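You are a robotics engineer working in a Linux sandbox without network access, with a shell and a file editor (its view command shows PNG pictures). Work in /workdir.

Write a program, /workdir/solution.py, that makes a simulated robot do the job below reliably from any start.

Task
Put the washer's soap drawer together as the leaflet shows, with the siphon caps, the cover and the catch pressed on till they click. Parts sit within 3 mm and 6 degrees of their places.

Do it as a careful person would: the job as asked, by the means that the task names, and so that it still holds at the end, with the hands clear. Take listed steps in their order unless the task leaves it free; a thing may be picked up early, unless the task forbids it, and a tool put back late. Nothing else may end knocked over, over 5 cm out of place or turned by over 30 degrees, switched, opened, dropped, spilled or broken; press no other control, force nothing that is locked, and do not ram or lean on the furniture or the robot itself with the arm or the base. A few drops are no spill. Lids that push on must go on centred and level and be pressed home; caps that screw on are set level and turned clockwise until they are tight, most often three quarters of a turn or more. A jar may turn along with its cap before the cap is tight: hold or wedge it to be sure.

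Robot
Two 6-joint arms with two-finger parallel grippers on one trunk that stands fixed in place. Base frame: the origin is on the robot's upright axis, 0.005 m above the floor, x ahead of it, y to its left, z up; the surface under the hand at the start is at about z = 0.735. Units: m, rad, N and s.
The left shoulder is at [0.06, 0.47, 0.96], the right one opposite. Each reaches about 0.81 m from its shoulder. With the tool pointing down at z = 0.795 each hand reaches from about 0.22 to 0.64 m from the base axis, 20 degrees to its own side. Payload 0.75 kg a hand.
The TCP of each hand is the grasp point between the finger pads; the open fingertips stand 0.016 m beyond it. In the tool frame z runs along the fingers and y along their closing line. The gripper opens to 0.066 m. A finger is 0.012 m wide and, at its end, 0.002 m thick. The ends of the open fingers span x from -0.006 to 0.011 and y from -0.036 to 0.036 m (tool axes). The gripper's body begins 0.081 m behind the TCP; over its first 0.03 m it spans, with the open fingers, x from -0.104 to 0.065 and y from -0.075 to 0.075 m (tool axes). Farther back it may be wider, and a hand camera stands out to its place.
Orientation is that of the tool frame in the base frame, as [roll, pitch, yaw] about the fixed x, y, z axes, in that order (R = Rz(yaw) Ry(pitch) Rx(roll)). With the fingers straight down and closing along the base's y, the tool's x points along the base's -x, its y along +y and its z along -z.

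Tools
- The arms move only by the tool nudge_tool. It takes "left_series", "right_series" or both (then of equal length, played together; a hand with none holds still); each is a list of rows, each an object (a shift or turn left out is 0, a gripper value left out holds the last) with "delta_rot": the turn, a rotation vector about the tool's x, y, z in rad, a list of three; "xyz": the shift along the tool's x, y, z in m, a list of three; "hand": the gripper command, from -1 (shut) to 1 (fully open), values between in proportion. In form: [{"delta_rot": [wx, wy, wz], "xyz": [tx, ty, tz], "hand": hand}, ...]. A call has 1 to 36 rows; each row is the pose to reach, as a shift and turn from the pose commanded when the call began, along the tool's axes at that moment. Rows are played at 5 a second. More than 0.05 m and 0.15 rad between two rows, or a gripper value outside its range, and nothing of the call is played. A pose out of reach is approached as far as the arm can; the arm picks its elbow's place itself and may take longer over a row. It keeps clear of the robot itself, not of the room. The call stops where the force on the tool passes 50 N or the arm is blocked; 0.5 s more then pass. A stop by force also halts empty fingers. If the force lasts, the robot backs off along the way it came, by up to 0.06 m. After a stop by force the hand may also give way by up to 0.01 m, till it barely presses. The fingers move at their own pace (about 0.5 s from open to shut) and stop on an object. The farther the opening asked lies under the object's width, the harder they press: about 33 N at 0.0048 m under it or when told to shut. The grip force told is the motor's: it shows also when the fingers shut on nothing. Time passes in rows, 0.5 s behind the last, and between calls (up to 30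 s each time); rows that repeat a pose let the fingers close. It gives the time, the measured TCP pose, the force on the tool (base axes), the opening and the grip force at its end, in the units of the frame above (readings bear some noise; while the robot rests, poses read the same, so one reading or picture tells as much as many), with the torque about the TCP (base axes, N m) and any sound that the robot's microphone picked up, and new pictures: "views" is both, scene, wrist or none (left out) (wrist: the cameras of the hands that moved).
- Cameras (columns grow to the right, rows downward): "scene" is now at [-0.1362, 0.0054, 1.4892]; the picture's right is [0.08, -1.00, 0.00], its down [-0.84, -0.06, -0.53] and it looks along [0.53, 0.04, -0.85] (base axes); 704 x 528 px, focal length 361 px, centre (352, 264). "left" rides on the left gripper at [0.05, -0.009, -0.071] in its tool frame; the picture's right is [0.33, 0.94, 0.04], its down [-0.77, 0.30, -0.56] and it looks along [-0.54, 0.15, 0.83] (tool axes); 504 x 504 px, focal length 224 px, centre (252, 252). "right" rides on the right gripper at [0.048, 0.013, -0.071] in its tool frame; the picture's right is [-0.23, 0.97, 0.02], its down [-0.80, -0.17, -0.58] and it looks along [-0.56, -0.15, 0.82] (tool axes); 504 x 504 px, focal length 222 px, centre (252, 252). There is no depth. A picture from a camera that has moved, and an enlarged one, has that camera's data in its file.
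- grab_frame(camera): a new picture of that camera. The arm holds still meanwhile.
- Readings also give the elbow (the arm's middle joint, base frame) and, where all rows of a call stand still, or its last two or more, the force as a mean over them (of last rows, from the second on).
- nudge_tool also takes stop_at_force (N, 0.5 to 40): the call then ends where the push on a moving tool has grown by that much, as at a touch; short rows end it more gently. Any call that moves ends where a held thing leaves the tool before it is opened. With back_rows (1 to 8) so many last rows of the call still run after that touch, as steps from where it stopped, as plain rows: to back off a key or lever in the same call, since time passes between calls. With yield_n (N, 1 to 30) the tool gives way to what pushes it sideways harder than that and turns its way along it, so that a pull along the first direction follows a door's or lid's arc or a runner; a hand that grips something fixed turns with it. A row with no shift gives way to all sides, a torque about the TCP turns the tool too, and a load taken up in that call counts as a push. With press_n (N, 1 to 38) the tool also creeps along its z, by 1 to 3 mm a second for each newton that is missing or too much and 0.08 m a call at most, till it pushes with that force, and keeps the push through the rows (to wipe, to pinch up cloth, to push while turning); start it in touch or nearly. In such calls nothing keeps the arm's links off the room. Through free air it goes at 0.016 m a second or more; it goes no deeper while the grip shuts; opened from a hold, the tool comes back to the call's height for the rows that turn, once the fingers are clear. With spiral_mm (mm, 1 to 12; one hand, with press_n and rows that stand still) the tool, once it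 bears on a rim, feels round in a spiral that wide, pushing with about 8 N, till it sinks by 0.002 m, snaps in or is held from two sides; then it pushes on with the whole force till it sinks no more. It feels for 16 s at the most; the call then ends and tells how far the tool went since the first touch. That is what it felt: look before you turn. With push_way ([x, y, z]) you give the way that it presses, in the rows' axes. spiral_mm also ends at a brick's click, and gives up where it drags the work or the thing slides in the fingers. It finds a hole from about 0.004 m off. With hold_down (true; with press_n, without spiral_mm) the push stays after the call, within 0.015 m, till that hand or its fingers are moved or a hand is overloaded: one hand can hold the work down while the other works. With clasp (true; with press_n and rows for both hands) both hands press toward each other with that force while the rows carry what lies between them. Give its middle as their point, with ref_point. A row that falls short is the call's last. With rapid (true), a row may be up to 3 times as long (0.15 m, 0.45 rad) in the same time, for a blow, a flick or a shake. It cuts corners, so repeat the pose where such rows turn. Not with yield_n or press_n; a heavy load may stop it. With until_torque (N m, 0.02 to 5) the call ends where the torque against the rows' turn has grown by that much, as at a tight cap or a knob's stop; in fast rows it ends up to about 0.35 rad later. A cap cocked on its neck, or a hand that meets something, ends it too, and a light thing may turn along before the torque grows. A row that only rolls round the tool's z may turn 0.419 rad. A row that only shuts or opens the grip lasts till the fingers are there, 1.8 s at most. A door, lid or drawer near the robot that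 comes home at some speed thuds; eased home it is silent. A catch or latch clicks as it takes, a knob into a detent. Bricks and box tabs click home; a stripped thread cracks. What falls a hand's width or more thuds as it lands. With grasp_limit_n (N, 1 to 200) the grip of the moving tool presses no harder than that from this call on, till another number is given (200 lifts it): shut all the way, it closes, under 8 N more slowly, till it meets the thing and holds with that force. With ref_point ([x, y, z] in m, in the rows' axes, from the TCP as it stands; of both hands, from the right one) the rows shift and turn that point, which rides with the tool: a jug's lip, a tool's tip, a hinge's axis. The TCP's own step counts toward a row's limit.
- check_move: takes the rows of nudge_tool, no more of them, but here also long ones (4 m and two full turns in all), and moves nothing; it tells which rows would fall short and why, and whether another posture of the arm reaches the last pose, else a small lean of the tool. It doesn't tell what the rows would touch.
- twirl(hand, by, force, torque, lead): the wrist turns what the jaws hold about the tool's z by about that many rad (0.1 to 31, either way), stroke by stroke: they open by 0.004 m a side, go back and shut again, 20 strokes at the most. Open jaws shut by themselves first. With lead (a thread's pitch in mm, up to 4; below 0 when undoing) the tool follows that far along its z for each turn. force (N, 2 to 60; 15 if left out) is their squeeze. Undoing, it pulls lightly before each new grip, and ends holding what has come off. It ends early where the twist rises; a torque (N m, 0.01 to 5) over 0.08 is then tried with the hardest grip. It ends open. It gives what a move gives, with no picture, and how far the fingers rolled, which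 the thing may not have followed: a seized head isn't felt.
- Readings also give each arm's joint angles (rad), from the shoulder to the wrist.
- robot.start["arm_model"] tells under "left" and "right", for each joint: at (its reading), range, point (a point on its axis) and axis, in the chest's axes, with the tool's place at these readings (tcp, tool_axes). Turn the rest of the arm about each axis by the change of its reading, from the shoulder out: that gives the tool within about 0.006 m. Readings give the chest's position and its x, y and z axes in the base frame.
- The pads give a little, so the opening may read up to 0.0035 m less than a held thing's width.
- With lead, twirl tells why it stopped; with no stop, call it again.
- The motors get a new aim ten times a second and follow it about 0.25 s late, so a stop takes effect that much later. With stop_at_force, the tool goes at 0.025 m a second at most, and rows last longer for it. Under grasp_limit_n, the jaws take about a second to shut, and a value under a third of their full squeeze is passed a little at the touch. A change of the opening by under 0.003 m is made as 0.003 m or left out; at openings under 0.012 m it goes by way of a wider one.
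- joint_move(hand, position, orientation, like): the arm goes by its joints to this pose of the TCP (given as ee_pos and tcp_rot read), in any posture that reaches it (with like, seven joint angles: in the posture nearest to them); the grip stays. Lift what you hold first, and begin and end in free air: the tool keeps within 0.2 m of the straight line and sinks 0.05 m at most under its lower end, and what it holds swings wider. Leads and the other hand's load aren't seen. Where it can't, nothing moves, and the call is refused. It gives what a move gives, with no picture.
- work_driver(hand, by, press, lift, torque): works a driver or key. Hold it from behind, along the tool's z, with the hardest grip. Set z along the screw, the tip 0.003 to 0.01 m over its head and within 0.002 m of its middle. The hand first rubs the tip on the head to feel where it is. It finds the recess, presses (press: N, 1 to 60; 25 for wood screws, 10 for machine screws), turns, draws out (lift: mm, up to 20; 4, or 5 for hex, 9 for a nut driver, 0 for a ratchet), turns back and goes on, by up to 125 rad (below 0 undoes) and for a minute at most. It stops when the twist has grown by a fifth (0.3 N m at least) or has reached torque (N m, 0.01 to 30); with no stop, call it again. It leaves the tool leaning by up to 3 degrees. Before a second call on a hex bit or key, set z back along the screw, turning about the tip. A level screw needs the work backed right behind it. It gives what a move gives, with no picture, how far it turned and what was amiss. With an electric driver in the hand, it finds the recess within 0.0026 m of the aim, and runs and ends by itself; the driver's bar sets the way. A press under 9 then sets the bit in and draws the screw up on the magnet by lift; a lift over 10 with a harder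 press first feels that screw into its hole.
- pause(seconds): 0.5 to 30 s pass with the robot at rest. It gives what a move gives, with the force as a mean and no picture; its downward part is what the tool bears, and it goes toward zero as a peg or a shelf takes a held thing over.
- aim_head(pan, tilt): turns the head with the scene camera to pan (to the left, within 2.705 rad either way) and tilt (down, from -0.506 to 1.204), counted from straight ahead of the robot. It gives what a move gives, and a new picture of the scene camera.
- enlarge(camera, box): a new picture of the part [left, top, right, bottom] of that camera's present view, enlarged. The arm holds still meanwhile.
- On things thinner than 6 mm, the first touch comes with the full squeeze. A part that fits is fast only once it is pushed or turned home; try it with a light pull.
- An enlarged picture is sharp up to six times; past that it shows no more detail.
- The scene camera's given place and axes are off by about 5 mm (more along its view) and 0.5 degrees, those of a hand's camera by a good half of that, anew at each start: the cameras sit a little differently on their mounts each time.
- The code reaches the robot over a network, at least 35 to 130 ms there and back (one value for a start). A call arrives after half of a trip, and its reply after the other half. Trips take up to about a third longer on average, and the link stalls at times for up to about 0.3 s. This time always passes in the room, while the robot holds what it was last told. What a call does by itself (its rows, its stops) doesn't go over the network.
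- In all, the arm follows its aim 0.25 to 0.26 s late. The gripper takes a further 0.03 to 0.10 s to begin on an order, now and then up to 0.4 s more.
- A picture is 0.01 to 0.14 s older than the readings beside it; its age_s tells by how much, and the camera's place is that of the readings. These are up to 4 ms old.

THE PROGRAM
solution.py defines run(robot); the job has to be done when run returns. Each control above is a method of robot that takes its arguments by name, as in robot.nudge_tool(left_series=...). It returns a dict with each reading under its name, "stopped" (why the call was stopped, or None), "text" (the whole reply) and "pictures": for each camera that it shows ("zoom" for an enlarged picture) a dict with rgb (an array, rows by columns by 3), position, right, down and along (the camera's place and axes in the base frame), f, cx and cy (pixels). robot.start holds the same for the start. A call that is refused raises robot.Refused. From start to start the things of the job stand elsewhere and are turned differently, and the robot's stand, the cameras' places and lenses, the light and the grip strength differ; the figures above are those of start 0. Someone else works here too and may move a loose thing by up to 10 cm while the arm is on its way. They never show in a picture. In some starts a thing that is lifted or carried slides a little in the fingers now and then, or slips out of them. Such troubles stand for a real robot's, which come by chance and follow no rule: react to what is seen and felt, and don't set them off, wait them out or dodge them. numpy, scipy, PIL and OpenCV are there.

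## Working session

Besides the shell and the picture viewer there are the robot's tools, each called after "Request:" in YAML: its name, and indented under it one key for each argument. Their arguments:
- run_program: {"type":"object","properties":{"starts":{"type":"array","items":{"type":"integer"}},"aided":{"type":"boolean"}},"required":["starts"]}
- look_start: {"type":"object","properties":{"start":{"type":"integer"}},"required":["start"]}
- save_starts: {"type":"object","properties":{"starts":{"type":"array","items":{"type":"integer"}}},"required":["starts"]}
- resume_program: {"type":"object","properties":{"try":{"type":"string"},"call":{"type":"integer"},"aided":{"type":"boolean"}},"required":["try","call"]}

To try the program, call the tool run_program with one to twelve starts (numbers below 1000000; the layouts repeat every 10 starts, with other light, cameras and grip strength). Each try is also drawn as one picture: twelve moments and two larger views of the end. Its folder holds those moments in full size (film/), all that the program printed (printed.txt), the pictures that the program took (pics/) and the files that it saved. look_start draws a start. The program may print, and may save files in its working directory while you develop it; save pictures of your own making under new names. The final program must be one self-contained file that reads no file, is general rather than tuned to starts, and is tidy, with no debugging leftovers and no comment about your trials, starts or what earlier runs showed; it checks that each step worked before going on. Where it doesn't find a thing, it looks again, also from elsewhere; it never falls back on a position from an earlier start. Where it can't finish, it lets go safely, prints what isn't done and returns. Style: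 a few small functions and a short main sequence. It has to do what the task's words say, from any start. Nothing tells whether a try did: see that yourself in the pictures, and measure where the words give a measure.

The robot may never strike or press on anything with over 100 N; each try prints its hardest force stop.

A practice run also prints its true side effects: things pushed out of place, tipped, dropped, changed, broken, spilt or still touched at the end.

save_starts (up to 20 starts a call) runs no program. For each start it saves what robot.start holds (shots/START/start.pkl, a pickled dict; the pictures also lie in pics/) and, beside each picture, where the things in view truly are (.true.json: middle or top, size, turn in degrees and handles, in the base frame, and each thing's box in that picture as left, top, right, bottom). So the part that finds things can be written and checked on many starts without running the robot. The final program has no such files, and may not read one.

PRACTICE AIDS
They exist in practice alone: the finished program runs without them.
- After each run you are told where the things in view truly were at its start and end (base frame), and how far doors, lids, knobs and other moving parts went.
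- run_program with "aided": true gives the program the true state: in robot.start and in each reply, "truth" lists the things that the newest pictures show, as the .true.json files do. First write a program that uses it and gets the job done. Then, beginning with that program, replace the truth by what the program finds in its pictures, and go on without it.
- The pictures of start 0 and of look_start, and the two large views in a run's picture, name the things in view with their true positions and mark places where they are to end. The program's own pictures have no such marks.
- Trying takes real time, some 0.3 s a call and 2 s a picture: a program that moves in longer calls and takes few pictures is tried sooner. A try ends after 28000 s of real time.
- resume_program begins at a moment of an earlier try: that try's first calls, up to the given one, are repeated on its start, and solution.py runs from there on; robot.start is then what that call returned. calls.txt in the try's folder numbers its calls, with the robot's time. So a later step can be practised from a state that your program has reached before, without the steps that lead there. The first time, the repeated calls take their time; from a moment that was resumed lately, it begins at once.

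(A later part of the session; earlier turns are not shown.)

```bash
cd /workdir && cat src/c_fit.py src/d_arm.py
```

```text
# ---------------------------------------------------------------- fitting shapes to pictures

def camera_pose(raw):
    return pose(raw['position'], turn_of(np.array([raw['right'], raw['down'], raw['along']]).T))


class Picture:
    """A picture with its lens, the camera's pose T, and the bodies that ride along in front of the camera."""

    def __init__(self, raw, T, riders=()):
        self.rgb, self.f, self.centre = np.asarray(raw['rgb']), raw['f'], np.array([raw['cx'], raw['cy']]) - 0.5
        self.T, self.riders, self.size = T, riders, np.array(self.rgb.shape[1::-1])
        self.smooth = cv2.GaussianBlur(self.rgb.astype(np.float32), (0, 0), 0.7)

    @property
    def eye(self):
        return self.T[:3, 3]

    @property
    def fingers(self):
        return [(shape, self.T @ T) for shape, T in self.riders]

    def project(self, points):
        local = (points - self.eye) @ self.T[:3, :3]
        return self.centre + self.f * local[..., :2] / np.maximum(local[..., 2:], 1e-3)

    def on_level(self, pixels, z):
        flat = (np.asarray(pixels) - self.centre) / self.f
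        rays = np.concatenate([flat, np.ones_like(flat[..., :1])], axis=-1) @ self.T[:3, :3].T
        return self.eye + rays * (z - self.eye[2]) / np.minimum(rays[..., 2:], -1e-3)

    def shows(self, points, screens=()):
        """Which points lie in the picture and not behind the fingers or one of the (shape, pose) screens."""
        pixels = self.project(points)
        seen = ((pixels > 3) & (pixels < self.size - 4)).all(axis=1)
        rays = unit(points - self.eye)
        for shape, T in [*self.fingers, *screens]:
            near = seen & (norm(np.cross(rays, apply(T, shape.middle) - self.eye), axis=1) < shape.reach)
            if near.any():
                seen[near] = shape.crossing(apply(inv(T), self.eye), apply(inv(T), points[near] - rays[near] * MM)) > 1
        return seen

    def colours(self, pixels):
        return cv2.remap(self.smooth, pixels.astype(np.float32), None, cv2.INTER_LINEAR,
                         borderMode=cv2.BORDER_REPLICATE)

    def coloured(self, colour):
        low, high = np.array(COLOURS[colour][:3]).T
        hsv = cv2.cvtColor(self.smooth / 256, cv2.COLOR_RGB2HSV)
        return ((hsv >= low) & (hsv <= high)).all(axis=2)

    def silhouette(self, bodies, shrink=1):
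        canvas = np.zeros(self.size[::-1] // shrink, np.uint8)
        for shape, T in bodies:
            for solid in shape.solids:
                corners = solid.corners + solid.radius * unit(solid.corners - solid.corners.mean(axis=0))
                pixels = np.clip((self.project(apply(T, corners)) + 0.5) / shrink - 0.5, -2000, 2000)
                cv2.fillConvexPoly(canvas, cv2.convexHull((pixels * 8).astype(np.int32)), 1, shift=3)
        return canvas


class EdgeMatch:
    """The picture's edges that lie within some pixels across each visible edge of a part."""

    def __init__(self, pic, part, T, span, screens):
        points, tangents, out, outline = part.shape.edges_from(apply(inv(T), pic.eye))
        seen = np.flatnonzero(pic.shows(apply(T, points), [*screens, *part.fittings(T)]))
        seen = seen[np.argsort(~outline[seen], kind='stable')]
        spacing = 0.7 * part.shape.step * pic.f / norm(apply(T, part.shape.middle) - pic.eye)
        seen = seen[np.unique(pic.project(apply(T, points[seen])) // spacing @ [1, 1000], return_index=True)[1]]
        self.pic, self.points, outline = pic, points[seen], outline[seen]
        self.pixels = pic.project(apply(T, self.points))
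        along = unit(pic.project(apply(T, self.points + tangents[seen] * 1e-4)) - self.pixels)
        self.across = along[:, ::-1] * [1, -1]
        outward = pic.project(apply(T, self.points + out[seen] * 1e-4)) - self.pixels
        self.across *= np.sign(dots(self.across, outward) + 1e-12)[:, None]
        steps = np.arange(-span - 2, span + 3.0)
        self.places = self.strength = np.zeros((0, 1))
        if not len(seen):
            return
        strip = self.pixels[:, None] + steps[:, None] * self.across[:, None]
        left, middle, right = (pic.colours(strip + k * along[:, None]) for k in (-1.5, 0, 1.5))
        colour = (left + middle + right) / 3
        fall, sideways = (colour[:, :-2] - colour[:, 2:]) / 2, (left - right)[:, 1:-1] / 3
        tinted = (fall @ np.float32(COLOURS[part.colour][3]).T).max(axis=2)
        slope = np.where(outline[:, None], tinted, norm(fall, axis=2) * 0.58)
        a, b, c = slope[:, :-2], slope[:, 1:-1], slope[:, 2:]
        peak = (b > a) & (b >= c) & (b > 1.5) & (norm(sideways, axis=2) < 0.5 * norm(fall, axis=2))[:, 1:-1]
        strength = np.where(peak, b / (abs(b) + 8), 0)
        places = steps[2:-2] + np.where(peak, 0.5 * (a - c) / np.minimum(a - 2 * b + c, -1e-6), 0)
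        best = np.argsort(-strength, axis=1)[:, :5]
        self.places, self.strength = (np.take_along_axis(v, best, axis=1) for v in (places, strength))

    def pull(self, T, pivot, width):
        """Per edge point: how it moves with the pose, how far off the picture's edge is, and its weight."""
        points = apply(T, self.points)
        pixels = self.pic.project(points)
        off = self.places - dots(pixels - self.pixels, self.across)[:, None]
        weights = self.strength ** 2 * np.exp(-0.5 * (off / width) ** 2)
        total = weights.sum(axis=1)
        depth = (points - self.pic.eye) @ self.pic.T[:3, 2]
        local = np.c_[self.pic.f * self.across, -dots(self.across, pixels - self.pic.centre)] / depth[:, None]
        shift = local @ self.pic.T[:3, :3].T
        return (np.c_[shift, np.cross(points - pivot, shift)],
                (weights * off).sum(axis=1) / (total + 1e-9), total / (total + 0.1))


class Fit:
    """Refines a part's pose by its edges, sought up to a span (m) away.

    The doubt is the first pose's spread: sideways and in height (mm), in tilt and in heading (degrees).
    A jolt, in units of the doubt, makes the search begin elsewhere.
    """

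    def __init__(self, part, T, pics, doubt, span, screens=(), jolt=np.zeros(6)):
        spread = np.repeat(np.array(doubt) * [MM, MM, DEG, DEG], [2, 1, 2, 1])
        prior, moved = np.diag(spread ** -2.0), jolt * spread
        T = shifted(moved[:3]) @ about(apply(T, part.shape.middle), moved[3:]) @ T
        pivot = apply(T, part.shape.middle)
        zooms = np.array([pic.f / norm(pivot - pic.eye) for pic in pics])
        spans = np.minimum(span * zooms, 70)
        for stage in range(2 + int(np.log(max(spans.max() / 3, 1)) / np.log(1.5) + 0.5)):
            reaches = np.maximum(spans / 1.5 ** stage, 3).round()
            self.matches = [EdgeMatch(pic, part, T, reach, screens) for pic, reach in zip(pics, reaches)]
            for share in (2, 2.5, 3):
                pulls = [match.pull(T, pivot, reach / share) for match, reach in zip(self.matches, reaches)]
                J, off, weight = map(np.concatenate, zip(*pulls))
                trust = weight / np.repeat(0.5 + reaches / share, [len(p[1]) for p in pulls]) ** 2
                trust *= min(1, 400 / reaches.max() / (len(off) + 1))
                step = np.linalg.solve((J.T * trust) @ J + prior, J.T @ (trust * off) - prior @ moved)
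                T = shifted(step[:3]) @ about(pivot, step[3:]) @ T
                pivot, moved = pivot + step[:3], moved + step
        self.T, self.count = T, len(off)
        matched = ((weight > 0.25) * np.exp(-0.5 * off ** 2)).sum()
        self.score = matched / (len(off) + 15) - 0.003 * moved @ prior @ moved


def best_fit(part, starts, pics, doubt, span, screens=(), tries=1, enough=1.0):
    """The best of some tries from each of the first poses; it stops at a fit that scores enough."""
    best = None
    jolts = [np.zeros(6), *DICE.normal(0, 0.7, (tries - 1, 6))]
    for jolt, T in itertools.product(jolts, starts):
        fit = Fit(part, T, pics, doubt, span, screens, jolt)
        best = fit if best is None or fit.score > best.score else best
        if best.score >= enough:
            break
    return best


# ---------------------------------------------------------------- the arms

UPPER_ARM, FOREARM, PALM = 0.30593, 0.29992, 0.19971
TIP = shifted([0.003, 0, 0.0155])                       # the middle between the fingertips, from the TCP
JOINT_LOW, JOINT_HIGH = np.array([[-2.0, -0.9, 0.22, -2.2, 0.25, -3.0], [2.0, 1.41, 2.5, 2.2, 2.15, 3.0]])
LIMIT_COSTS = np.array([2, 2, 4, 2, 2, 2])
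STIFFNESS = np.array([43, 265, 227, 78, 37, 10.4])      # N m / rad
STICTION = np.array([0.17, 0.76, 0.3, 0.14, 0.15, 0.14]) * DEG  # how far each joint trails its command
SAG = np.array([0, 0.45, -0.1, 0, 0, 0]) * DEG
WIDEST, EMPTY = 0.066, 0.001                            # openings: the widest, and that of fingers shut on nothing


def finger_hulls(opening, sections):
    return [hull([(x, side * (opening / 2 + y), z) for z, xs, ys in sections for x in xs for y in ys], 0.01)
            for side in (1, -1)]


FINGER = [(0, (-5, 5), (0, 1.6)), (-50, (-23.5, 14.6), (5.2, 24.2))]
KNUCKLE = [FINGER[1], (-60, (-27, 25), (6.3, 27)), (-97, (-27, 25), (7, 27))]


@functools.lru_cache(maxsize=None)
def fingers_shape(opening):
    return Shape(finger_hulls(opening, FINGER) + finger_hulls(opening, KNUCKLE), 3)


@functools.lru_cache(maxsize=None)
def hand_shape(opening):
    """Fingers, rail, camera, bracket and wrist at an opening in mm."""
    bracket = hull((x, y, z) for x, z in ((-30, -125), (-72, -116), (-107, -120), (-120, -150), (-30, -180))
                   for y in (-23, 23))
    return Shape(finger_hulls(opening, FINGER + KNUCKLE) + [
        box((-27, 32), (-75, 75), (-122, -96)), box((30, 64), (-28, 28), (-116, -86)), bracket,
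        box((-36, 36), (-36, 36), (-255, -120))], 3)


class Arm:
    """One arm. Poses are those of the fingertips, corrected for the offsets of the joints' readings."""

    def __init__(self, robot, name, side):
        self.robot, self.name, self.side = robot, name, side
        self.shoulder = np.array([0.06, 0.47 * side, 0.96])
        self.home = np.array([0.1 * side, 0, 1.6, 0, 1.5, 0])
        self.offsets, self.lead, self.grip = np.zeros(6), np.zeros(6), 1.0
        self.snapped = False                            # whether a snap was heard since this was last cleared
        self.load = self.hold = None                    # the part in the hand, and its pose there
        self.read(robot.start)
        self.mount = inv(self.T) @ camera_pose(robot.start['pictures'][name])
        self.relax()

    def frames(self, q):
        links = [shifted(self.shoulder) @ turned(Z, q[0]), turned(Y, q[1]), shifted(Z * UPPER_ARM) @ turned(Y, q[2]),
                 shifted(Z * FOREARM) @ turned(Z, q[3]), turned(Y, q[4]), turned(Z, q[5]), shifted(Z * PALM) @ TIP]
        return list(itertools.accumulate(links, np.matmul))

    def forward(self, q):
        return self.frames(q)[-1]

    def joints(self, T):
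        T = T @ inv(TIP)
        wrist = T[..., :3, 3] - T[..., :3, 2] * PALM - self.shoulder
        reach, waist = norm(wrist, axis=-1), np.arctan2(wrist[..., 1], wrist[..., 0])
        bend = np.arccos(np.clip((reach ** 2 - UPPER_ARM ** 2 - FOREARM ** 2) / (2 * UPPER_ARM * FOREARM), -1, 0.99))
        lift = np.arccos(wrist[..., 2] / reach) - np.arctan2(FOREARM * np.sin(bend), UPPER_ARM + FOREARM * np.cos(bend))
        M = turned(Y, -lift - bend) @ turned(Z, -waist) @ T
        return np.stack([waist, lift, bend, np.arctan2(M[..., 1, 2], M[..., 0, 2]),
                         np.arccos(np.clip(M[..., 2, 2], -1, 1)), np.arctan2(M[..., 2, 1], -M[..., 2, 0])], axis=-1)

    def strain(self, T):
        """A cost that grows toward the joints' limits; inf beyond them."""
        q = self.joints(T)
        margin = np.minimum(np.minimum(q, q - self.offsets) - JOINT_LOW, JOINT_HIGH - q + self.offsets)
        return np.where(margin > 0, LIMIT_COSTS * np.exp(-abs(margin) / 0.15), np.inf).sum(axis=-1)

    def call(self, control, **arguments):
        try:
            reply = getattr(self.robot, control)(**arguments)
        except self.robot.Refused as refusal:
            raise Setback(f'the robot refused: {refusal}') from refusal
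        self.snapped |= bool(re.search('heard:.*(snap|click)', reply['text']))
        return reply

    def read(self, reply):
        turn = Rotation.from_euler('xyz', reply[self.name + '_tcp_rot']).as_rotvec()
        self.reading = self.joints(pose(reply[self.name + '_ee_pos'], turn) @ TIP)
        self.opening, self.force = reply[self.name + '_gripper_width'], np.array(reply[self.name + '_ft_force'])

    @property
    def q(self):
        return self.reading + self.offsets

    @property
    def T(self):
        return self.forward(self.q)

    @property
    def target(self):
        return self.forward(self.goal + self.offsets)

    def relax(self):
        """In free air: counts the next move from where the arm has really got to."""
        self.goal, self.aim = self.reading, self.reading + self.lead - SAG

    def play(self, aims):
        """Sends joint commands as rows of the tool."""
        steps = [self.aim]
        for aim in aims:
            change = inv(self.forward(steps[-1])) @ self.forward(aim)
            count = 1 + int(max(norm(change[:3, 3]) / 0.04, norm(turn_of(change)) / 0.13))
            steps += list(np.linspace(steps[-1], aim, count + 1)[1:])
        steps.append(steps[-1])
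        for first in range(1, len(steps), 36):
            batch = steps[first:first + 36]
            moves = [TIP @ inv(self.forward(self.aim)) @ self.forward(aim) @ inv(TIP) for aim in batch]
            rows = [{'xyz': T[:3, 3].tolist(), 'delta_rot': turn_of(T).tolist(), 'hand': self.grip} for T in moves]
            reply = self.call('nudge_tool', **{self.name + '_series': rows}, views='none')
            self.read(reply)
            self.aim = batch[-1]
            if reply['stopped']:
                self.relax()
                raise Setback(f"the {self.name} arm stopped: {reply['stopped']}")

    def follow(self, path, free=True):
        """Moves through the poses, each joint's command leading by what its friction holds it back."""
        aims = []
        for goal in np.clip(self.joints(np.array(path)) - self.offsets, JOINT_LOW - 0.04, JOINT_HIGH + 0.04):
            self.lead = np.clip(self.lead + 12 * (goal - self.goal), -STICTION, STICTION)
            self.goal = goal
            aims.append(goal + self.lead - SAG)
        self.play(aims)
        if free:
            self.relax()

    def go(self, *stops, step=0.01, free=True):
        stops = [self.target, *stops]
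        self.follow([T for a, b in zip(stops, stops[1:]) for T in line(a, b, step)], free)

    def shift(self, by, free=True):
        self.go(shifted(by) @ self.target, step=0.005, free=free)

    def lean(self, force):
        """The change of the joint commands under which the resting fingertips exert a force."""
        *frames, tip = self.frames(self.q)
        levers = [np.cross(T[:3, :3] @ axis, tip[:3, 3] - T[:3, 3]) for T, axis in zip(frames, (Z, Y, Y, Z, Y, Z))]
        return np.array(levers) @ force / STIFFNESS

    def unload(self):
        """Stops pushing on what the hand touches."""
        self.play([self.reading + self.lead - SAG])
        self.relax()

    def set_opening(self, opening):
        self.grip = float(np.clip(2 * opening / WIDEST - 1, -1, 1))
        self.play([self.aim] * 3)

    def lens(self, raw=None):
        """A picture as seen from where the camera is now."""
        raw = raw or self.robot.start['pictures'][self.name]
        return Picture(raw, self.T @ self.mount, [(fingers_shape(round(self.opening / MM)), inv(self.mount))])

    def picture(self):
        return self.lens(self.call('grab_frame', camera=self.name)['pictures'][self.name])

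    def close_up(self, points, margin):
        """An enlarged picture of the points, with a margin (m) around them."""
        lens = self.lens()
        rim = lens.project(points[:, None] + margin * np.vstack([lens.T[:3, :2].T, -lens.T[:3, :2].T]))
        low, high = np.clip([rim.min(axis=(0, 1)), rim.max(axis=(0, 1))], 0, lens.size)
        half = int(np.clip(max(high - low) / 2, lens.size.min() / 12, lens.size.min() / 2))
        x, y = np.clip((low + high) / 2, half, lens.size - half).astype(int).tolist()
        reply = self.call('enlarge', camera=self.name, box=[x - half, y - half, x + half, y + half])
        return self.lens(reply['pictures']['zoom'])

    def bodies(self, T):
        """The hand and its load at a pose."""
        load = [(self.load.shape, T @ self.hold), *self.load.fittings(T @ self.hold)] if self.load else []
        return [(hand_shape(round(self.opening / MM)), T), *load]
```

```bash
cd /workdir && cat src/e_cell.py src/f_see.py
```

```text
# ---------------------------------------------------------------- the work place, and moving about in it

STAND = Shape([box((-200, 185), (-700, 700), (650, 835)), *(rod(60, s * 470, 110, (800, 1000), 0, 8) for s in BOTH)], 30)
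FOREARM_SHAPE = Shape([box((-30, 30), (-35, 35), (0, 330))], 20)


class Cell:
    """What is known of the arms, the table and the things on it."""

    def __init__(self, robot):
        self.arms = [Arm(robot, 'right', -1), Arm(robot, 'left', 1)]
        self.table, self.leaflet = 0.735, leaflet_part()
        self.size_parts(1.0)

    def size_parts(self, scale):
        self.shell, self.board, self.loose = shell_part(scale), board_part(scale), loose_parts(scale)
        self.things = sorted([self.leaflet, self.shell, self.board, *self.loose], key=lambda part: -part.shape.reach)

    def other(self, arm):
        return self.arms[arm is self.arms[0]]

    def ground(self, part, place):
        """The height on which a part rests at a place."""
        for base, floor in ((self.board, 0.01), (self.shell, 0.003)):
            if base in self.standing(part) and (abs(apply(inv(base.T), place)) < base.shape.high)[:2].all():
                return self.table + floor
        return self.table

    def standing(self, *but):
        """The things that rest by themselves and whose places are known."""
        loads = [arm.load for arm in self.arms]
        return [part for part in self.things if part.T is not None and part not in (*but, *loads, *self.shell.fitted)]

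    def bodies(self, *but):
        bodies = [body for part in self.standing(*but) for body in (part.body, *part.fittings(part.T))]
        return [(shape, T) for shape, T in bodies if shape not in [part.shape for part in but]]

    def obstacles(self, arm, *but):
        other = self.other(arm)
        return self.bodies(*but) + other.bodies(other.T) + [(FOREARM_SHAPE, other.frames(other.q)[2]), (STAND, np.eye(4))]


def lowest(bodies):
    return min(shape.foot(T) for shape, T in bodies)


def crossing_at(arm, end, level, tuck):
    """A way through the joints' space that stays above a level, with the arm drawn in by a share on the way."""
    def raised(T):
        q = arm.joints(shifted(Z * max(0, level - lowest(arm.bodies(T)))) @ T)
        return np.clip(q - arm.offsets, JOINT_LOW, JOINT_HIGH) + arm.offsets

    a, b = raised(arm.T), raised(end)
    count = 3 + int(20 * tuck + max(abs(b - a) / [0.05, 0.05, 0.06, 0.09, 0.09, 0.09]))
    t = np.sin(np.linspace(0, np.pi / 2, count))[:, None] ** 2
    way = a + t * (b - a)
    way += tuck * np.sin(np.pi * t) * (arm.home - way) * [0, 1, 1, 1, 1, 0]
    return np.array([arm.forward(raised(arm.forward(q))) for q in way])


def travel(cell, arm, end, height=0.11):
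    """Goes straight up, across at the first clear height from the given one on, and straight down to a pose."""
    others = cell.obstacles(arm)
    for room, tuck, more in itertools.product((0.02, 0.006), (0, 0.35, 0.7), (0, 0.03, 0.06, 0.1, 0.16)):
        way = crossing_at(arm, end, cell.table + height + more, tuck)
        if all(clearance(arm.bodies(T), others, room) >= room for T in way):
            arm.follow([*line(arm.T, way[0], 0.015), way[0], *way, way[-1], *line(way[-1], end, 0.015)])
            return
    raise Setback(f'the {arm.name} arm has no clear way')


def park(cell, arm):
    if abs(arm.q - arm.home)[:3].max() > 0.15:
        travel(cell, arm, arm.forward(np.r_[arm.home[:5], np.clip(arm.q[5], -2.5, 2.5)]), 0.14)


def view(cell, arm, points, distance, toward=Z, skip=(), height=0.11):
    """Takes the camera to where it sees the points well, from about a distance and a direction."""
    middle = (points.min(axis=0) + points.max(axis=0)) / 2
    cameras = chains([shifted(middle)], spins(18), turned(Y, np.arange(110, 180, 11) * DEG), spins(18),
                     shifted(-Z * distance * np.array([[1], [1.3], [1.7], [2.3]])), [turned(X, -20 * DEG)])
    tools, sights = cameras @ inv(arm.mount), cameras[:, :3, 3] - middle
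    costs = (arm.strain(tools) + 2 * np.arccos(np.clip(unit(sights) @ unit(toward), -1, 1))
             + 2 * norm(sights, axis=1) / distance + 0.1 * abs(arm.joints(tools) - arm.q).sum(axis=1))
    costs[hand_shape(66).foot(tools) < cell.table + height] = np.inf
    others, screens = cell.obstacles(arm), cell.obstacles(arm, *skip)
    lens = arm.lens()
    lens.riders = [(fingers_shape(66), inv(arm.mount))]

    def drawbacks(index):
        lens.T = cameras[index]
        if clearance([(hand_shape(66), tools[index])], others, 0.04) < 0.04:
            return np.inf
        return 4 * (1 - lens.shows(points, screens).mean())

    best, _ = cheapest(costs, drawbacks, 1500)
    if best is None:
        raise Setback(f'the {arm.name} camera has no free view')
    travel(cell, arm, tools[best], height)
    if arm.grip < 1:
        arm.set_opening(WIDEST)


def landmarks(part, T=None):
    return apply(part.T if T is None else T, part.shape.skin[::len(part.shape.skin) // 40])


# ---------------------------------------------------------------- finding things

SEARCH_SPOTS = [(0.52, 0.05), (0.52, 0.36), (0.68, 0.15), (0.33, 0.2), (0.55, 0.55), (0.3, 0.45), (0.75, 0.4), (0.35, 0.0)]


def evidence(cell, part, pic):
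    """Per pixel: 1 where the part's colour shows, 0 where it does not, and in between where something else stands."""
    shown = pic.coloured(part.colour).astype(np.float32)
    alike = (part.colour, 'white' if part.colour == 'grey' else None)
    placed = [(thing, base.T @ T) for base in cell.standing(part)
              for thing, T in [(base, np.eye(4)), *((fitted, fitted.seat) for fitted in base.fitted)]]
    for thing, T in placed:
        covered = cv2.dilate(pic.silhouette([(thing.shape, T)]), np.ones((5, 5))) > 0
        shown[covered] = 0.2 if thing is cell.leaflet or thing.colour in alike else np.maximum(shown[covered], 0.2)
    shown[cv2.dilate(pic.silhouette(pic.fingers), np.ones((9, 9))) > 0] = 0.2
    return shown


def blobs(cell, part, pic, count):
    """Places on the table where a patch of the part's colour and size shows, the likeliest first."""
    shown = cv2.resize(evidence(cell, part, pic), pic.size // 2, interpolation=cv2.INTER_AREA)
    pixels = np.stack(np.meshgrid(*map(np.arange, pic.size // 2)), axis=-1) * 2 + 0.5
    places = pic.on_level(pixels, cell.table + apply(part.rests[0], part.shape.middle)[2])
    size = part.shape.reach * pic.f / 2 / (pic.eye[2] - cell.table)
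    peaks = cv2.GaussianBlur(shown, (0, 0), size * 0.35) - cv2.GaussianBlur(shown, (0, 0), size)
    peaks[(abs(places[..., 0] - 0.53) > 0.34) | (abs(places[..., 1]) > 0.7)] = 0
    for _ in range(count):
        if peaks.max() > 0.06:
            place = places.reshape(-1, 3)[peaks.argmax()]
            peaks[norm(places - place, axis=2) < part.shape.reach] = 0
            yield place


def guesses(cell, part, pic, place, count):
    """The resting poses near a place whose outlines best enclose the part's colour."""
    size = part.shape.reach * pic.f / norm(place - pic.eye)
    shrink = max(1, int(size / 22))
    slide = int(0.6 * size / shrink)
    shown = cv2.resize(evidence(cell, part, pic), pic.size // shrink, interpolation=cv2.INTER_AREA)
    shown = np.pad(shown, slide, constant_values=0.2)
    ranked = []
    for rest in part.rests:
        same = len(part.twins) if abs(rest[2, 2]) > 0.99 else 1
        for T in shifted([*place[:2], cell.ground(part, place)]) @ spins(24)[:24 // same] @ rest:
            inside = pic.silhouette([(part.shape, T)], shrink)
            halo = cv2.dilate(inside, np.ones((7, 7))) - inside
            pattern = np.float32(inside / max(inside.sum(), 1) - halo / max(halo.sum(), 1))
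            _, score, _, at = cv2.minMaxLoc(cv2.matchTemplate(shown, pattern, cv2.TM_CCORR))
            middle = apply(T, part.shape.middle)
            found = pic.on_level(pic.project(middle) + (np.array(at) - slide) * shrink, middle[2])
            ranked.append((score, shifted(found - middle) @ T))
    ranked.sort(key=lambda guess: -guess[0])
    return [T for score, T in ranked[:count] if score > 0.2]


def filled(cell, part, T, pic):
    """The share of the part's visible outline's inside that has its colour."""
    rows, columns = np.nonzero(pic.silhouette([(part.shape, T)])[::4, ::4])
    far = pic.eye + (np.c_[(np.c_[columns, rows] * 4 - pic.centre) / pic.f, np.ones(len(rows))]) @ pic.T[:3, :3].T
    depth = np.minimum(part.shape.crossing(apply(inv(T), pic.eye), apply(inv(T), far)), 1)
    seen = (depth < 1) & pic.shows(pic.eye + depth[:, None] * (far - pic.eye), cell.bodies(part) + part.fittings(T))
    return pic.coloured(part.colour)[rows * 4, columns * 4][seen].sum() / (seen.sum() + 10)


def identify(cell, arm, part, place, doubt):
    """Looks closely at a place; the part's fit if it rests there."""
    pic = arm.close_up(place[None], part.shape.reach * 1.25 + 0.012)
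    starts = guesses(cell, part, pic, place, 5)
    starts += [about(apply(T, part.shape.middle), Z * np.pi) @ T for T in starts[:3]]
    fit = best_fit(part, starts, [pic], doubt, part.shape.reach * 0.15, cell.bodies(part))
    if fit and fit.score > 0.2:
        fit = best_fit(part, [fit.T], [pic], (4, 3, 2, 3), 0.004, cell.bodies(part), 6, 0.75)
        note('identify', part, pic, fit, filled(cell, part, fit.T, pic))
        if fit.score > 0.5 and filled(cell, part, fit.T, pic) > 0.45:
            return fit
    return None


def find_leaflet(cell):
    """Finds the leaflet by its bright rim against the table, so that its drawings are not taken for parts."""
    places = itertools.product(np.arange(0.58, 0.95, 0.008), np.arange(-0.4, 0.4, 0.015), [cell.table])
    poses = chains(shifted(list(places)), turned(Z, np.arange(-20, 21, 2) * DEG))
    rim = [[(3, y, 8), (-8, y, 0)] for y in range(-210, 211, 30)]
    rim += [[(0.365 * z, s * 210, z), (0.365 * z - 8, s * 235, z)] for z in (10, 30, 50, 70) for s in BOTH]
    scores = np.zeros(len(poses))
    for arm in cell.arms:
        park(cell, cell.other(arm))
        view(cell, arm, np.array([(0.75, y, cell.table) for y in np.linspace(-0.4, 0.4, 17)]), 0.5, Z - X, height=0.15)
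        pic = arm.picture()
        white = np.where(pic.silhouette(pic.fingers), np.nan, pic.coloured('white'))
        white = np.pad(white, 1, constant_values=np.nan)
        for pair in np.array(rim) * MM:
            pixels = pic.project(pair @ poses[:, :3, :3].swapaxes(1, 2) + poses[:, None, :3, 3])
            columns, rows = np.clip(pixels + 1.5, 0, pic.size + 1).astype(int).T
            scores += np.nan_to_num(np.subtract(*white[rows, columns]))
    cell.leaflet.T = poses[scores.argmax()] if scores.max() > 14 else None
    note('leaflet', cell.leaflet, pic, Fit(cell.leaflet, poses[scores.argmax()], [pic], (.001,) * 4, .001), scores.max())


def search(cell, parts, doubt=(15, 4, 3, 15)):
    """Looks for those parts whose places are not known: where they were last seen, then all over the table."""
    spots = [(arm, part.last_seen[:2], 0.1, 0.26) for part in parts if part.T is None and part.last_seen is not None
             for arm in sorted(cell.arms, key=lambda arm: -arm.side * part.last_seen[1]) if arm.side * part.last_seen[1] > -0.2]
    spots += [(arm, (x, y * arm.side), 0.18, 0.36) for group in (SEARCH_SPOTS[:2], SEARCH_SPOTS[2:])
              for arm in cell.arms for x, y in group]
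    for arm, spot, width, distance in spots:
        missing = [part for part in parts if part.T is None]
        if not missing:
            return
        park(cell, cell.other(arm))
        patch = np.array([*spot, cell.table]) + [(a, b, 0) for a in (-0.1, 0.1) for b in (-width, 0, width)]
        view(cell, arm, patch, distance, np.array([-0.4, 0.2 * arm.side, 1]), height=0.15)
        whole = arm.picture()
        for part in missing:
            score = 0
            for place in blobs(cell, part, whole, 3):
                fit = identify(cell, arm, part, place, doubt) if score < 0.65 else None
                if fit and fit.score > score:
                    score = fit.score
                    part.settle(fit.T, cell.table)


# ---------------------------------------------------------------- calibration

def calibrate_camera(arm):
    """Corrects the camera's place on the hand by where the fingertips show."""
    shape = Shape(finger_hulls(arm.opening / MM, FINGER), 1)
    pic = arm.close_up(apply(arm.T, [[0, s * arm.opening / 2, 0] for s in BOTH]), 0.018)
    pic.riders = ()
    fit = best_fit(Part('fingers', 'black', shape, 1), [arm.T @ shifted(Z * z) for z in (0, 0.004, -0.004)], [pic],
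                   (4, 4, 0.02, 0.02), 0.01)
    note('fingers', None, pic, fit, (inv(arm.T) @ fit.T)[:3, 3] / MM)
    if fit.score > 0.4:
        arm.mount = inv(fit.T) @ pic.T
    return fit.score > 0.4


def shell_sightings(cell, arm):
    """The joints' readings, and the shell's pose from the camera, in several postures."""
    sightings, shell, mounted = [], cell.shell, False
    park(cell, cell.other(arm))
    for distance, x, y in ((0.3, -0.3, 0.3), (0.22, 0, 0), (0.24, 0.2, 0.9), (0.36, -0.4, 1.1), (0.24, -0.9, -0.2),
                           (0.33, -1, 0.2), (0.2, -0.5, 0.5)):
        view(cell, arm, landmarks(shell), distance, np.array([x, y * arm.side, 1]), [shell], 0.13)
        mounted = mounted or calibrate_camera(arm)
        pic = arm.close_up(landmarks(shell), 0.035)
        starts = guesses(cell, shell, pic, shell.middle, 1)
        starts = [shifted(apply(T, shell.shape.middle) - shell.middle) @ shell.T for T in starts] + [shell.T]
        fit = best_fit(shell, starts, [pic], (14, 14, 4, 4), 0.02, tries=10, enough=0.6)
        fit = best_fit(shell, [fit.T], [pic], (3, 4, 1.5, 1.5), 0.004, tries=5)
        note('sighting', None, pic, fit)
        if fit.score > 0.45:
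            shell.T = fit.T
            sightings.append((arm, arm.reading, inv(pic.T) @ fit.T))
    return sightings


def calibrate(cell):
    """Finds the joints' offsets, the parts' scale and the table's height from many views of the level shell."""
    def shell_pose(values):
        return pose(values[13:16], Z * values[16])

    def misfits(values):
        rows = [values[:12] / (np.tile([0.7, 2, 2, 2.5, 2.5, 3], 2) * DEG)]
        for arm, reading, seen in sightings:
            offsets = values[:12].reshape(2, 6)[cell.arms.index(arm)]
            camera = arm.forward(reading + offsets) @ arm.mount
            error = inv(camera) @ shell_pose(values) @ inv(shifted(seen[:3, 3] * (values[12] - 1)) @ seen)
            rows += [error[:3, 3] / MM, turn_of(error) / (0.25 * DEG)]
        return np.concatenate(rows)

    cell.size_parts(1.0)
    search(cell, [cell.shell], (20, 20, 5, 15))
    if cell.shell.T is None:
        raise Setback('the shell is not to be seen')
    groups = [shell_sightings(cell, arm) for arm in cell.arms]
    if min(map(len, groups)) < 4:
        raise Setback('the shell did not show well enough')
    sightings, T = sum(groups, []), cell.shell.T
    solved = least_squares(misfits, np.r_[np.zeros(12), 1, T[:3, 3], np.arctan2(T[1, 0], T[0, 0])], loss='soft_l1')
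    note('calibrated', None, None, None, solved.x[:12] / DEG, solved.x[12:], np.abs(solved.fun[12:]).reshape(-1, 6).max(axis=1))
    if np.sort(abs(solved.fun))[-6] > 4:
        raise Setback('the views of the shell do not agree')
    for arm, offsets in zip(cell.arms, solved.x[:12].reshape(2, 6)):
        arm.offsets = offsets
    cell.size_parts(solved.x[12])
    cell.shell.T, cell.table = shell_pose(solved.x), solved.x[15]
```

```bash
cd /workdir && cat src/g_plan.py src/h_handle.py
```

```text
# ---------------------------------------------------------------- planning grasps

REGRASP_COST = 4
# a part is taken in a grasp (in its frame) that squeezing may turn into a square one, and goes to a place
Move = collections.namedtuple('Move', 'part arm grasp square opening place final')


def posture_costs(cell, tools, opening):
    """Per tool pose and arm: the cost of holding the hand there, the things around aside."""
    room = hand_shape(round(opening / MM)).foot(tools) - cell.table
    common = np.where(room > 1.2 * MM, np.exp(-abs(room) / 0.004), np.inf) + 3 * (1 + tools[..., 2, 2])
    above = shifted(Z * 0.05) @ tools
    return np.stack([common + np.maximum(arm.strain(tools), arm.strain(above)) for arm in cell.arms], axis=-1)


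def crowding(bodies, others, least, ample):
    """A cost that is 0 with ample room around the bodies, and inf with less than the least."""
    gap = clearance(bodies, [*others, (STAND, np.eye(4))], ample)
    return 4 * ((ample - gap) / (ample - least)) ** 2 if gap >= least else np.inf


def hand_crowding(tool, opening, others):
    hand = hand_shape(round(opening / MM))
    return crowding([(hand, tool), (hand, tool @ shifted(-Z * 0.03))], others, 1.5 * MM, 0.01)


def resting_places(cell, part):
    """Poses in which the part could be laid down on free bits of the table."""
    def drawbacks(spot):
        probe = np.array([[*spot, cell.table + 0.006]])
        return -min(shape.gap(apply(inv(T), probe), part.shape.reach + 0.07) for shape, T in others)

    others = [*cell.bodies(part), (STAND, np.eye(4))]
    steps = sorted(itertools.product(np.arange(-2, 3) * 0.03, repeat=2), key=norm)
    spots = [min(np.add(steps, (x, s * y)), key=drawbacks)
             for x, y in ((0.33, 0.06), (0.34, 0.2), (0.38, 0.36), (0.48, 0.15), (0.53, 0.34)) for s in BOTH]
    return chains(shifted([[*spot, cell.table] for spot in spots]), spins(12), part.rests)


def laying_place(cell, arm):
    """A pose in which the hand can lay down its load as it holds it now."""
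    places = chains(resting_places(cell, arm.load), arm.load.twins)
    tools = places @ inv(arm.hold)
    costs = posture_costs(cell, shifted(Z * 3 * MM) @ tools, arm.opening)[:, cell.arms.index(arm)]
    costs += 0.5 * abs(arm.joints(tools) - arm.q).sum(axis=1)
    best, _ = cheapest(costs, lambda index: crowding(arm.bodies(tools[index]), cell.bodies(), 0.008, 0.04))
    if best is None:
        raise Setback(f'there is no room to lay down the {arm.load.name}')
    return places[best]


def cheapest_way(costs, first, last):
    """The cost and the (place, grasp, arm) steps of the best way from a start, over stops, to a goal."""
    onward, held = [np.r_[np.full(last, np.inf), np.zeros(len(costs) - last)]], []
    for _ in range(4):
        held.append((costs + onward[-1][:, None, None]).min(axis=0))
        onward.append(onward[0].copy())
        onward[-1][first:last] = REGRASP_COST + (costs[first:last] + held[-1]).min(axis=(1, 2))
    totals = (costs[:first] + held[-1]).min(axis=(1, 2))
    way, p = [], totals.argmin()
    while held and p < last:
        g, a = np.unravel_index((costs[p] + held.pop()).argmin(), costs.shape[1:])
        to = (costs[:, g, a] + onward[len(held)]).argmin()
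        way, p = way + [(p, g, a), (to, g, a)], to
    return totals.min(), way


def plan(cell, part, goals, goal_costs):
    """The first move of the cheapest way to one of the goals, by way of the table if need be; None if there is none."""
    starts, stops = part.T @ part.twins, resting_places(cell, part)
    places, first, last = np.concatenate([starts, stops, goals]), len(starts), len(starts) + len(stops)
    openings, checked = part.widths + 0.009, set()
    costs = np.stack([posture_costs(cell, places @ grasp, opening) + cost
                      for grasp, opening, cost in zip(part.grasps, openings, part.grasp_costs)], axis=1)
    costs[last:] += goal_costs[..., None]
    while True:
        total, way = cheapest_way(costs, first, last)
        if not np.isfinite(total):
            return None
        fresh = {step[:2] for step in way} - checked
        if not fresh:
            (p, g, a), (to, _, _) = way[:2]
            grasp = part.twins[p] @ part.grasps[g]
            note('plan', part, None, None, cell.arms[a].name, total, len(checked), [(int(g), int(a), round(float(costs[p, g, a]), 1), int(np.arccos(-(places[p] @ part.grasps[g])[2, 2].clip(-1, 1)) / DEG), places[p, :2, 3].round(2).tolist()) for p, g, a in way])
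            return Move(part, cell.arms[a], grasp, grasp, openings[g], places[to] @ inv(part.twins[p]), to >= last)
        for p, g in fresh:
            costs[p, g] += hand_crowding(places[p] @ part.grasps[g], openings[g], cell.bodies(part) + part.fittings(places[p]))
            if first <= p < last and p not in checked:
                costs[p] += crowding([(part.shape, places[p])], cell.bodies(part), 0.012, 0.025)
            checked |= {p, (p, g)}


def encloses(part, grasp, width, opening):
    """Whether the open hand is clear of the part and both pads would close on its full width."""
    def meets(side, back):
        pad, flank = apply(grasp, [(0, side * opening / 2, -back), (0, side * 0.42 * width, -back)])
        return part.shape.crossing(pad, flank[None])[0] < 1

    return (all(meets(side, 2.5 * MM) or meets(side, 5 * MM) for side in BOTH)
            and clearance([(hand_shape(round(opening / MM)), grasp)], [(part.shape, np.eye(4))], MM) >= MM)


def fetching_move(cell, part, count=100000):
    """Takes a part that is hard to get at in a grasp that is askew, to lay it down within easier reach."""
    def drawbacks(index):
        i = index // 2
        if not encloses(part, inv(part.T) @ tools[i], part.widths[kinds[i]], openings[i]):
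            return np.inf
        return hand_crowding(tools[i], openings[i], cell.bodies(part) + part.fittings(part.T))

    kinds = DICE.integers(len(part.grasps), size=count)
    skew, lean, twist = DICE.uniform(-1, 1, (3, count)) * np.array([[32], [8], [46]]) * DEG
    skew *= DICE.integers(2, size=count)
    slides = DICE.uniform(-0.009, 0.009, (count, 3)) * [1, 0, 1]
    squares = DICE.choice(part.twins, count) @ part.grasps[kinds] @ turned(Y, lean) @ shifted(slides)
    tools = part.T @ squares @ turned(X, skew)
    tools[:, :3, :3] = (turned(Z, twist) @ tools)[:, :3, :3]
    askew = np.arccos(np.minimum(dots(tools[:, :, 1], (part.T @ squares)[:, :, 1]), 1))
    openings = np.minimum(part.widths[kinds] / np.cos(askew) + 0.009 + 0.014 * askew, WIDEST)
    costs = posture_costs(cell, tools, 0) + (14 * askew + 400 * norm(slides, axis=1) + part.grasp_costs[kinds])[:, None]
    costs[tools[:, 2, 3] - abs(tools[:, 2, 1]) * openings / 2 - abs(tools[:, 2, 0]) * 0.005 < cell.table + 1.5 * MM] = np.inf
    best, total = cheapest(costs.ravel(), drawbacks, 3000)
    if best is None:
        part.forget()
        raise Setback(f'no hand gets at the {part.name}')
    i, a = divmod(best, 2)
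    note('fetch', part, None, None, cell.arms[a].name, total, kinds[i], skew[i] / DEG, twist[i] / DEG, slides[i] / MM)
    return Move(part, cell.arms[a], inv(part.T) @ tools[i], squares[i], openings[i], None, False)


def seating_move(cell, part):
    goals = cell.shell.T @ shifted(Z * (part.entry - part.travel)) @ part.seat @ part.twins
    return plan(cell, part, goals, np.tile(part.seat_costs, (len(goals), 1))) or fetching_move(cell, part)


def station_costs(cell, stations):
    """For poses of the shell: how awkward it is to seat the parts that are still loose."""
    total = np.zeros(len(stations))
    for part in cell.loose:
        if part in cell.standing():
            grasps = chains([part.seat], part.twins[::1 + len(part.twins) // 8], part.grasps[part.seat_costs == 0])
            tools = stations[:, None] @ grasps
            costs = [arm.strain(tools) + 3 * (1 + tools[..., 2, 2]) + 2 * (arm.side * part.middle[1] < 0)
                     for arm in cell.arms]
            total += np.min(costs, axis=(0, 2))
    return total


def station_move(cell):
    """The move that brings the shell within easy reach; None if it stands well enough."""
    shell, front = cell.shell, cell.loose[-1]
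    turns = np.arange(-6, 6) * 30 * DEG
    places = [(x, y, cell.table) for x in np.arange(0.3, 0.47, 0.025) for y in np.arange(-0.15, 0.16, 0.025)]
    stations = np.vstack([[shell.T], chains(shifted(places), turned(Z, turns + turn_of(shell.T)[2]))])
    costs = station_costs(cell, stations) + 4 * norm(stations[:, :3, 3] - shell.T[:3, 3], axis=1)
    costs[1:] += (12 if shell.fitted else 2) + 0.6 * np.tile(abs(turns), len(places))
    others = cell.bodies(shell)
    for i in np.argsort(costs)[:600]:
        bodies = [(shell.shape, stations[i]), (front.shape, stations[i] @ front.seat)]
        costs[i] += crowding(bodies, others, 0.008 if i else 0.002, 0.035) - 100
    best = [i for i in np.argsort(costs)[:25] if costs[i] < 0]
    note('station', None, None, None, costs[0] + 100, [(round(float(costs[i]) + 100, 1), stations[i, :2, 3].round(2).tolist(), int(turn_of(stations[i])[2] / DEG)) for i in best[:1]])
    if not best or best[0] == 0:
        return None
    return plan(cell, shell, stations[best], np.repeat(costs[best, None] + 100, len(shell.grasps), axis=1))


# ---------------------------------------------------------------- taking and putting down

def measure(cell, part, poses, pics, doubt):
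    """The part's fit near one of the poses; it is sought farther off where it does not fit well there."""
    screens = cell.bodies(part) + [body for arm in cell.arms for body in arm.bodies(arm.T)[1:] if arm.load is not part]
    fit = best_fit(part, poses, pics, doubt, max(doubt[:2]) * 1.5 * MM, screens, 10, 0.65)
    if fit.score < 0.5:
        far = best_fit(part, poses, pics, np.add(doubt, (6, 6, 10, 10)), 0.01, screens, 30, 0.6)
        far = best_fit(part, [far.T], pics, (2, 2, 3, 3), 0.003, screens, 6, 0.7)
        fit = far if far.score > max(fit.score + 0.12, 0.45) else fit
    note('measure', part, None, fit, 'moved', (apply(fit.T, part.shape.middle) - apply(poses[0], part.shape.middle)) / MM, turn_of(fit.T @ inv(poses[0])) / DEG)
    return fit


def relocate(cell, arm, part, doubt):
    """Measures a resting part anew from where the camera is."""
    fit = measure(cell, part, [part.T], [arm.close_up(landmarks(part), 3 * doubt[0] * MM)], doubt)
    if fit.score < 0.4:
        part.forget()
        raise Setback(f'the {part.name} is not where it was')
    part.T = fit.T


def regard_load(cell, arm, pic=None, other_holds=()):
    """Measures how the part sits in the hand."""
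    part, T = arm.load, arm.T @ arm.hold
    pic = pic or arm.close_up(landmarks(part, T), 0.012)
    fit = measure(cell, part, [T, *(arm.T @ hold for hold in other_holds)], [pic], (2, 2, 3, 3))
    if fit.score < 0.22 or arm.opening < EMPTY:
        raise Setback(f'the {part.name} does not sit in the hand as it should')
    part.T, arm.hold = fit.T, inv(arm.T) @ fit.T


def take(cell, move):
    def tool(back):
        return part.T @ move.grasp @ shifted(-Z * back)

    part, arm = move.part, move.arm
    park(cell, cell.other(arm))
    arm.set_opening(move.opening + 0.014)
    travel(cell, arm, tool(0.06))
    relocate(cell, arm, part, (6, 4, 3, 6))
    arm.go(tool(0.028))
    relocate(cell, arm, part, (2, 2, 2, 2))
    arm.set_opening(move.opening)
    arm.go(tool(0.018))
    for back in (0.006, 0):
        arm.shift((tool(back) - arm.T)[:3, 3])
        if norm((tool(back) - arm.T)[:3, 3]) > 0.0055:
            raise Setback(f'the fingers do not get around the {part.name}')
    note('at grasp', part, None, None, (inv(tool(0)) @ arm.T)[:3, 3] / MM)
    arm.set_opening(0)
    note('closed', part, None, None, arm.opening / MM, move.opening / MM)
    if not max(EMPTY, move.opening - (0.014 if move.final else 0.028)) < arm.opening < move.opening - 0.004:
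        raise Setback(f'the fingers missed the {part.name}')
    arm.load, arm.hold = part, inv(move.grasp)
    arm.shift(Z * 0.025)
    regard_load(cell, arm, other_holds=inv(line(move.grasp, move.square, 0.03)))


def release(arm):
    """Takes the load off the arm, opens a little and backs out along the fingers."""
    arm.unload()
    arm.load = None
    arm.set_opening(arm.opening + 0.011)
    arm.shift(-0.035 * arm.T[:3, 2])


def put_down(cell, arm, place=None):
    place = laying_place(cell, arm) if place is None else place
    travel(cell, arm, shifted(Z * 0.025) @ place @ inv(arm.hold), 0.025)
    regard_load(cell, arm)
    arm.go(shifted(Z * 0.012) @ place @ inv(arm.hold), step=0.005)
    for level in (0.005, -0.003):
        arm.shift(place[:3, 3] + Z * level - (arm.T @ arm.hold)[:3, 3], free=level > 0)
    note('down', None, None, None, (arm.T @ arm.hold - place)[:3, 3] / MM)
    arm.load.settle(arm.T @ arm.hold, cell.table)
    release(arm)


def recover(cell):
    """After a setback: lays down what a hand still holds, and backs out of the work."""
    for arm in cell.arms:
        if arm.load:
            arm.shift(Z * 0.02)
            arm.load.T = arm.T @ arm.hold
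        if arm.load and arm.opening < EMPTY:
            arm.load.forget()
            arm.load = None
        elif arm.load:
            put_down(cell, arm)
        elif arm.grip == -1 and arm.opening >= EMPTY:
            release(arm)
        elif arm.T[2, 3] < cell.table + 0.1:
            arm.shift(-0.03 * arm.T[:3, 2])
```

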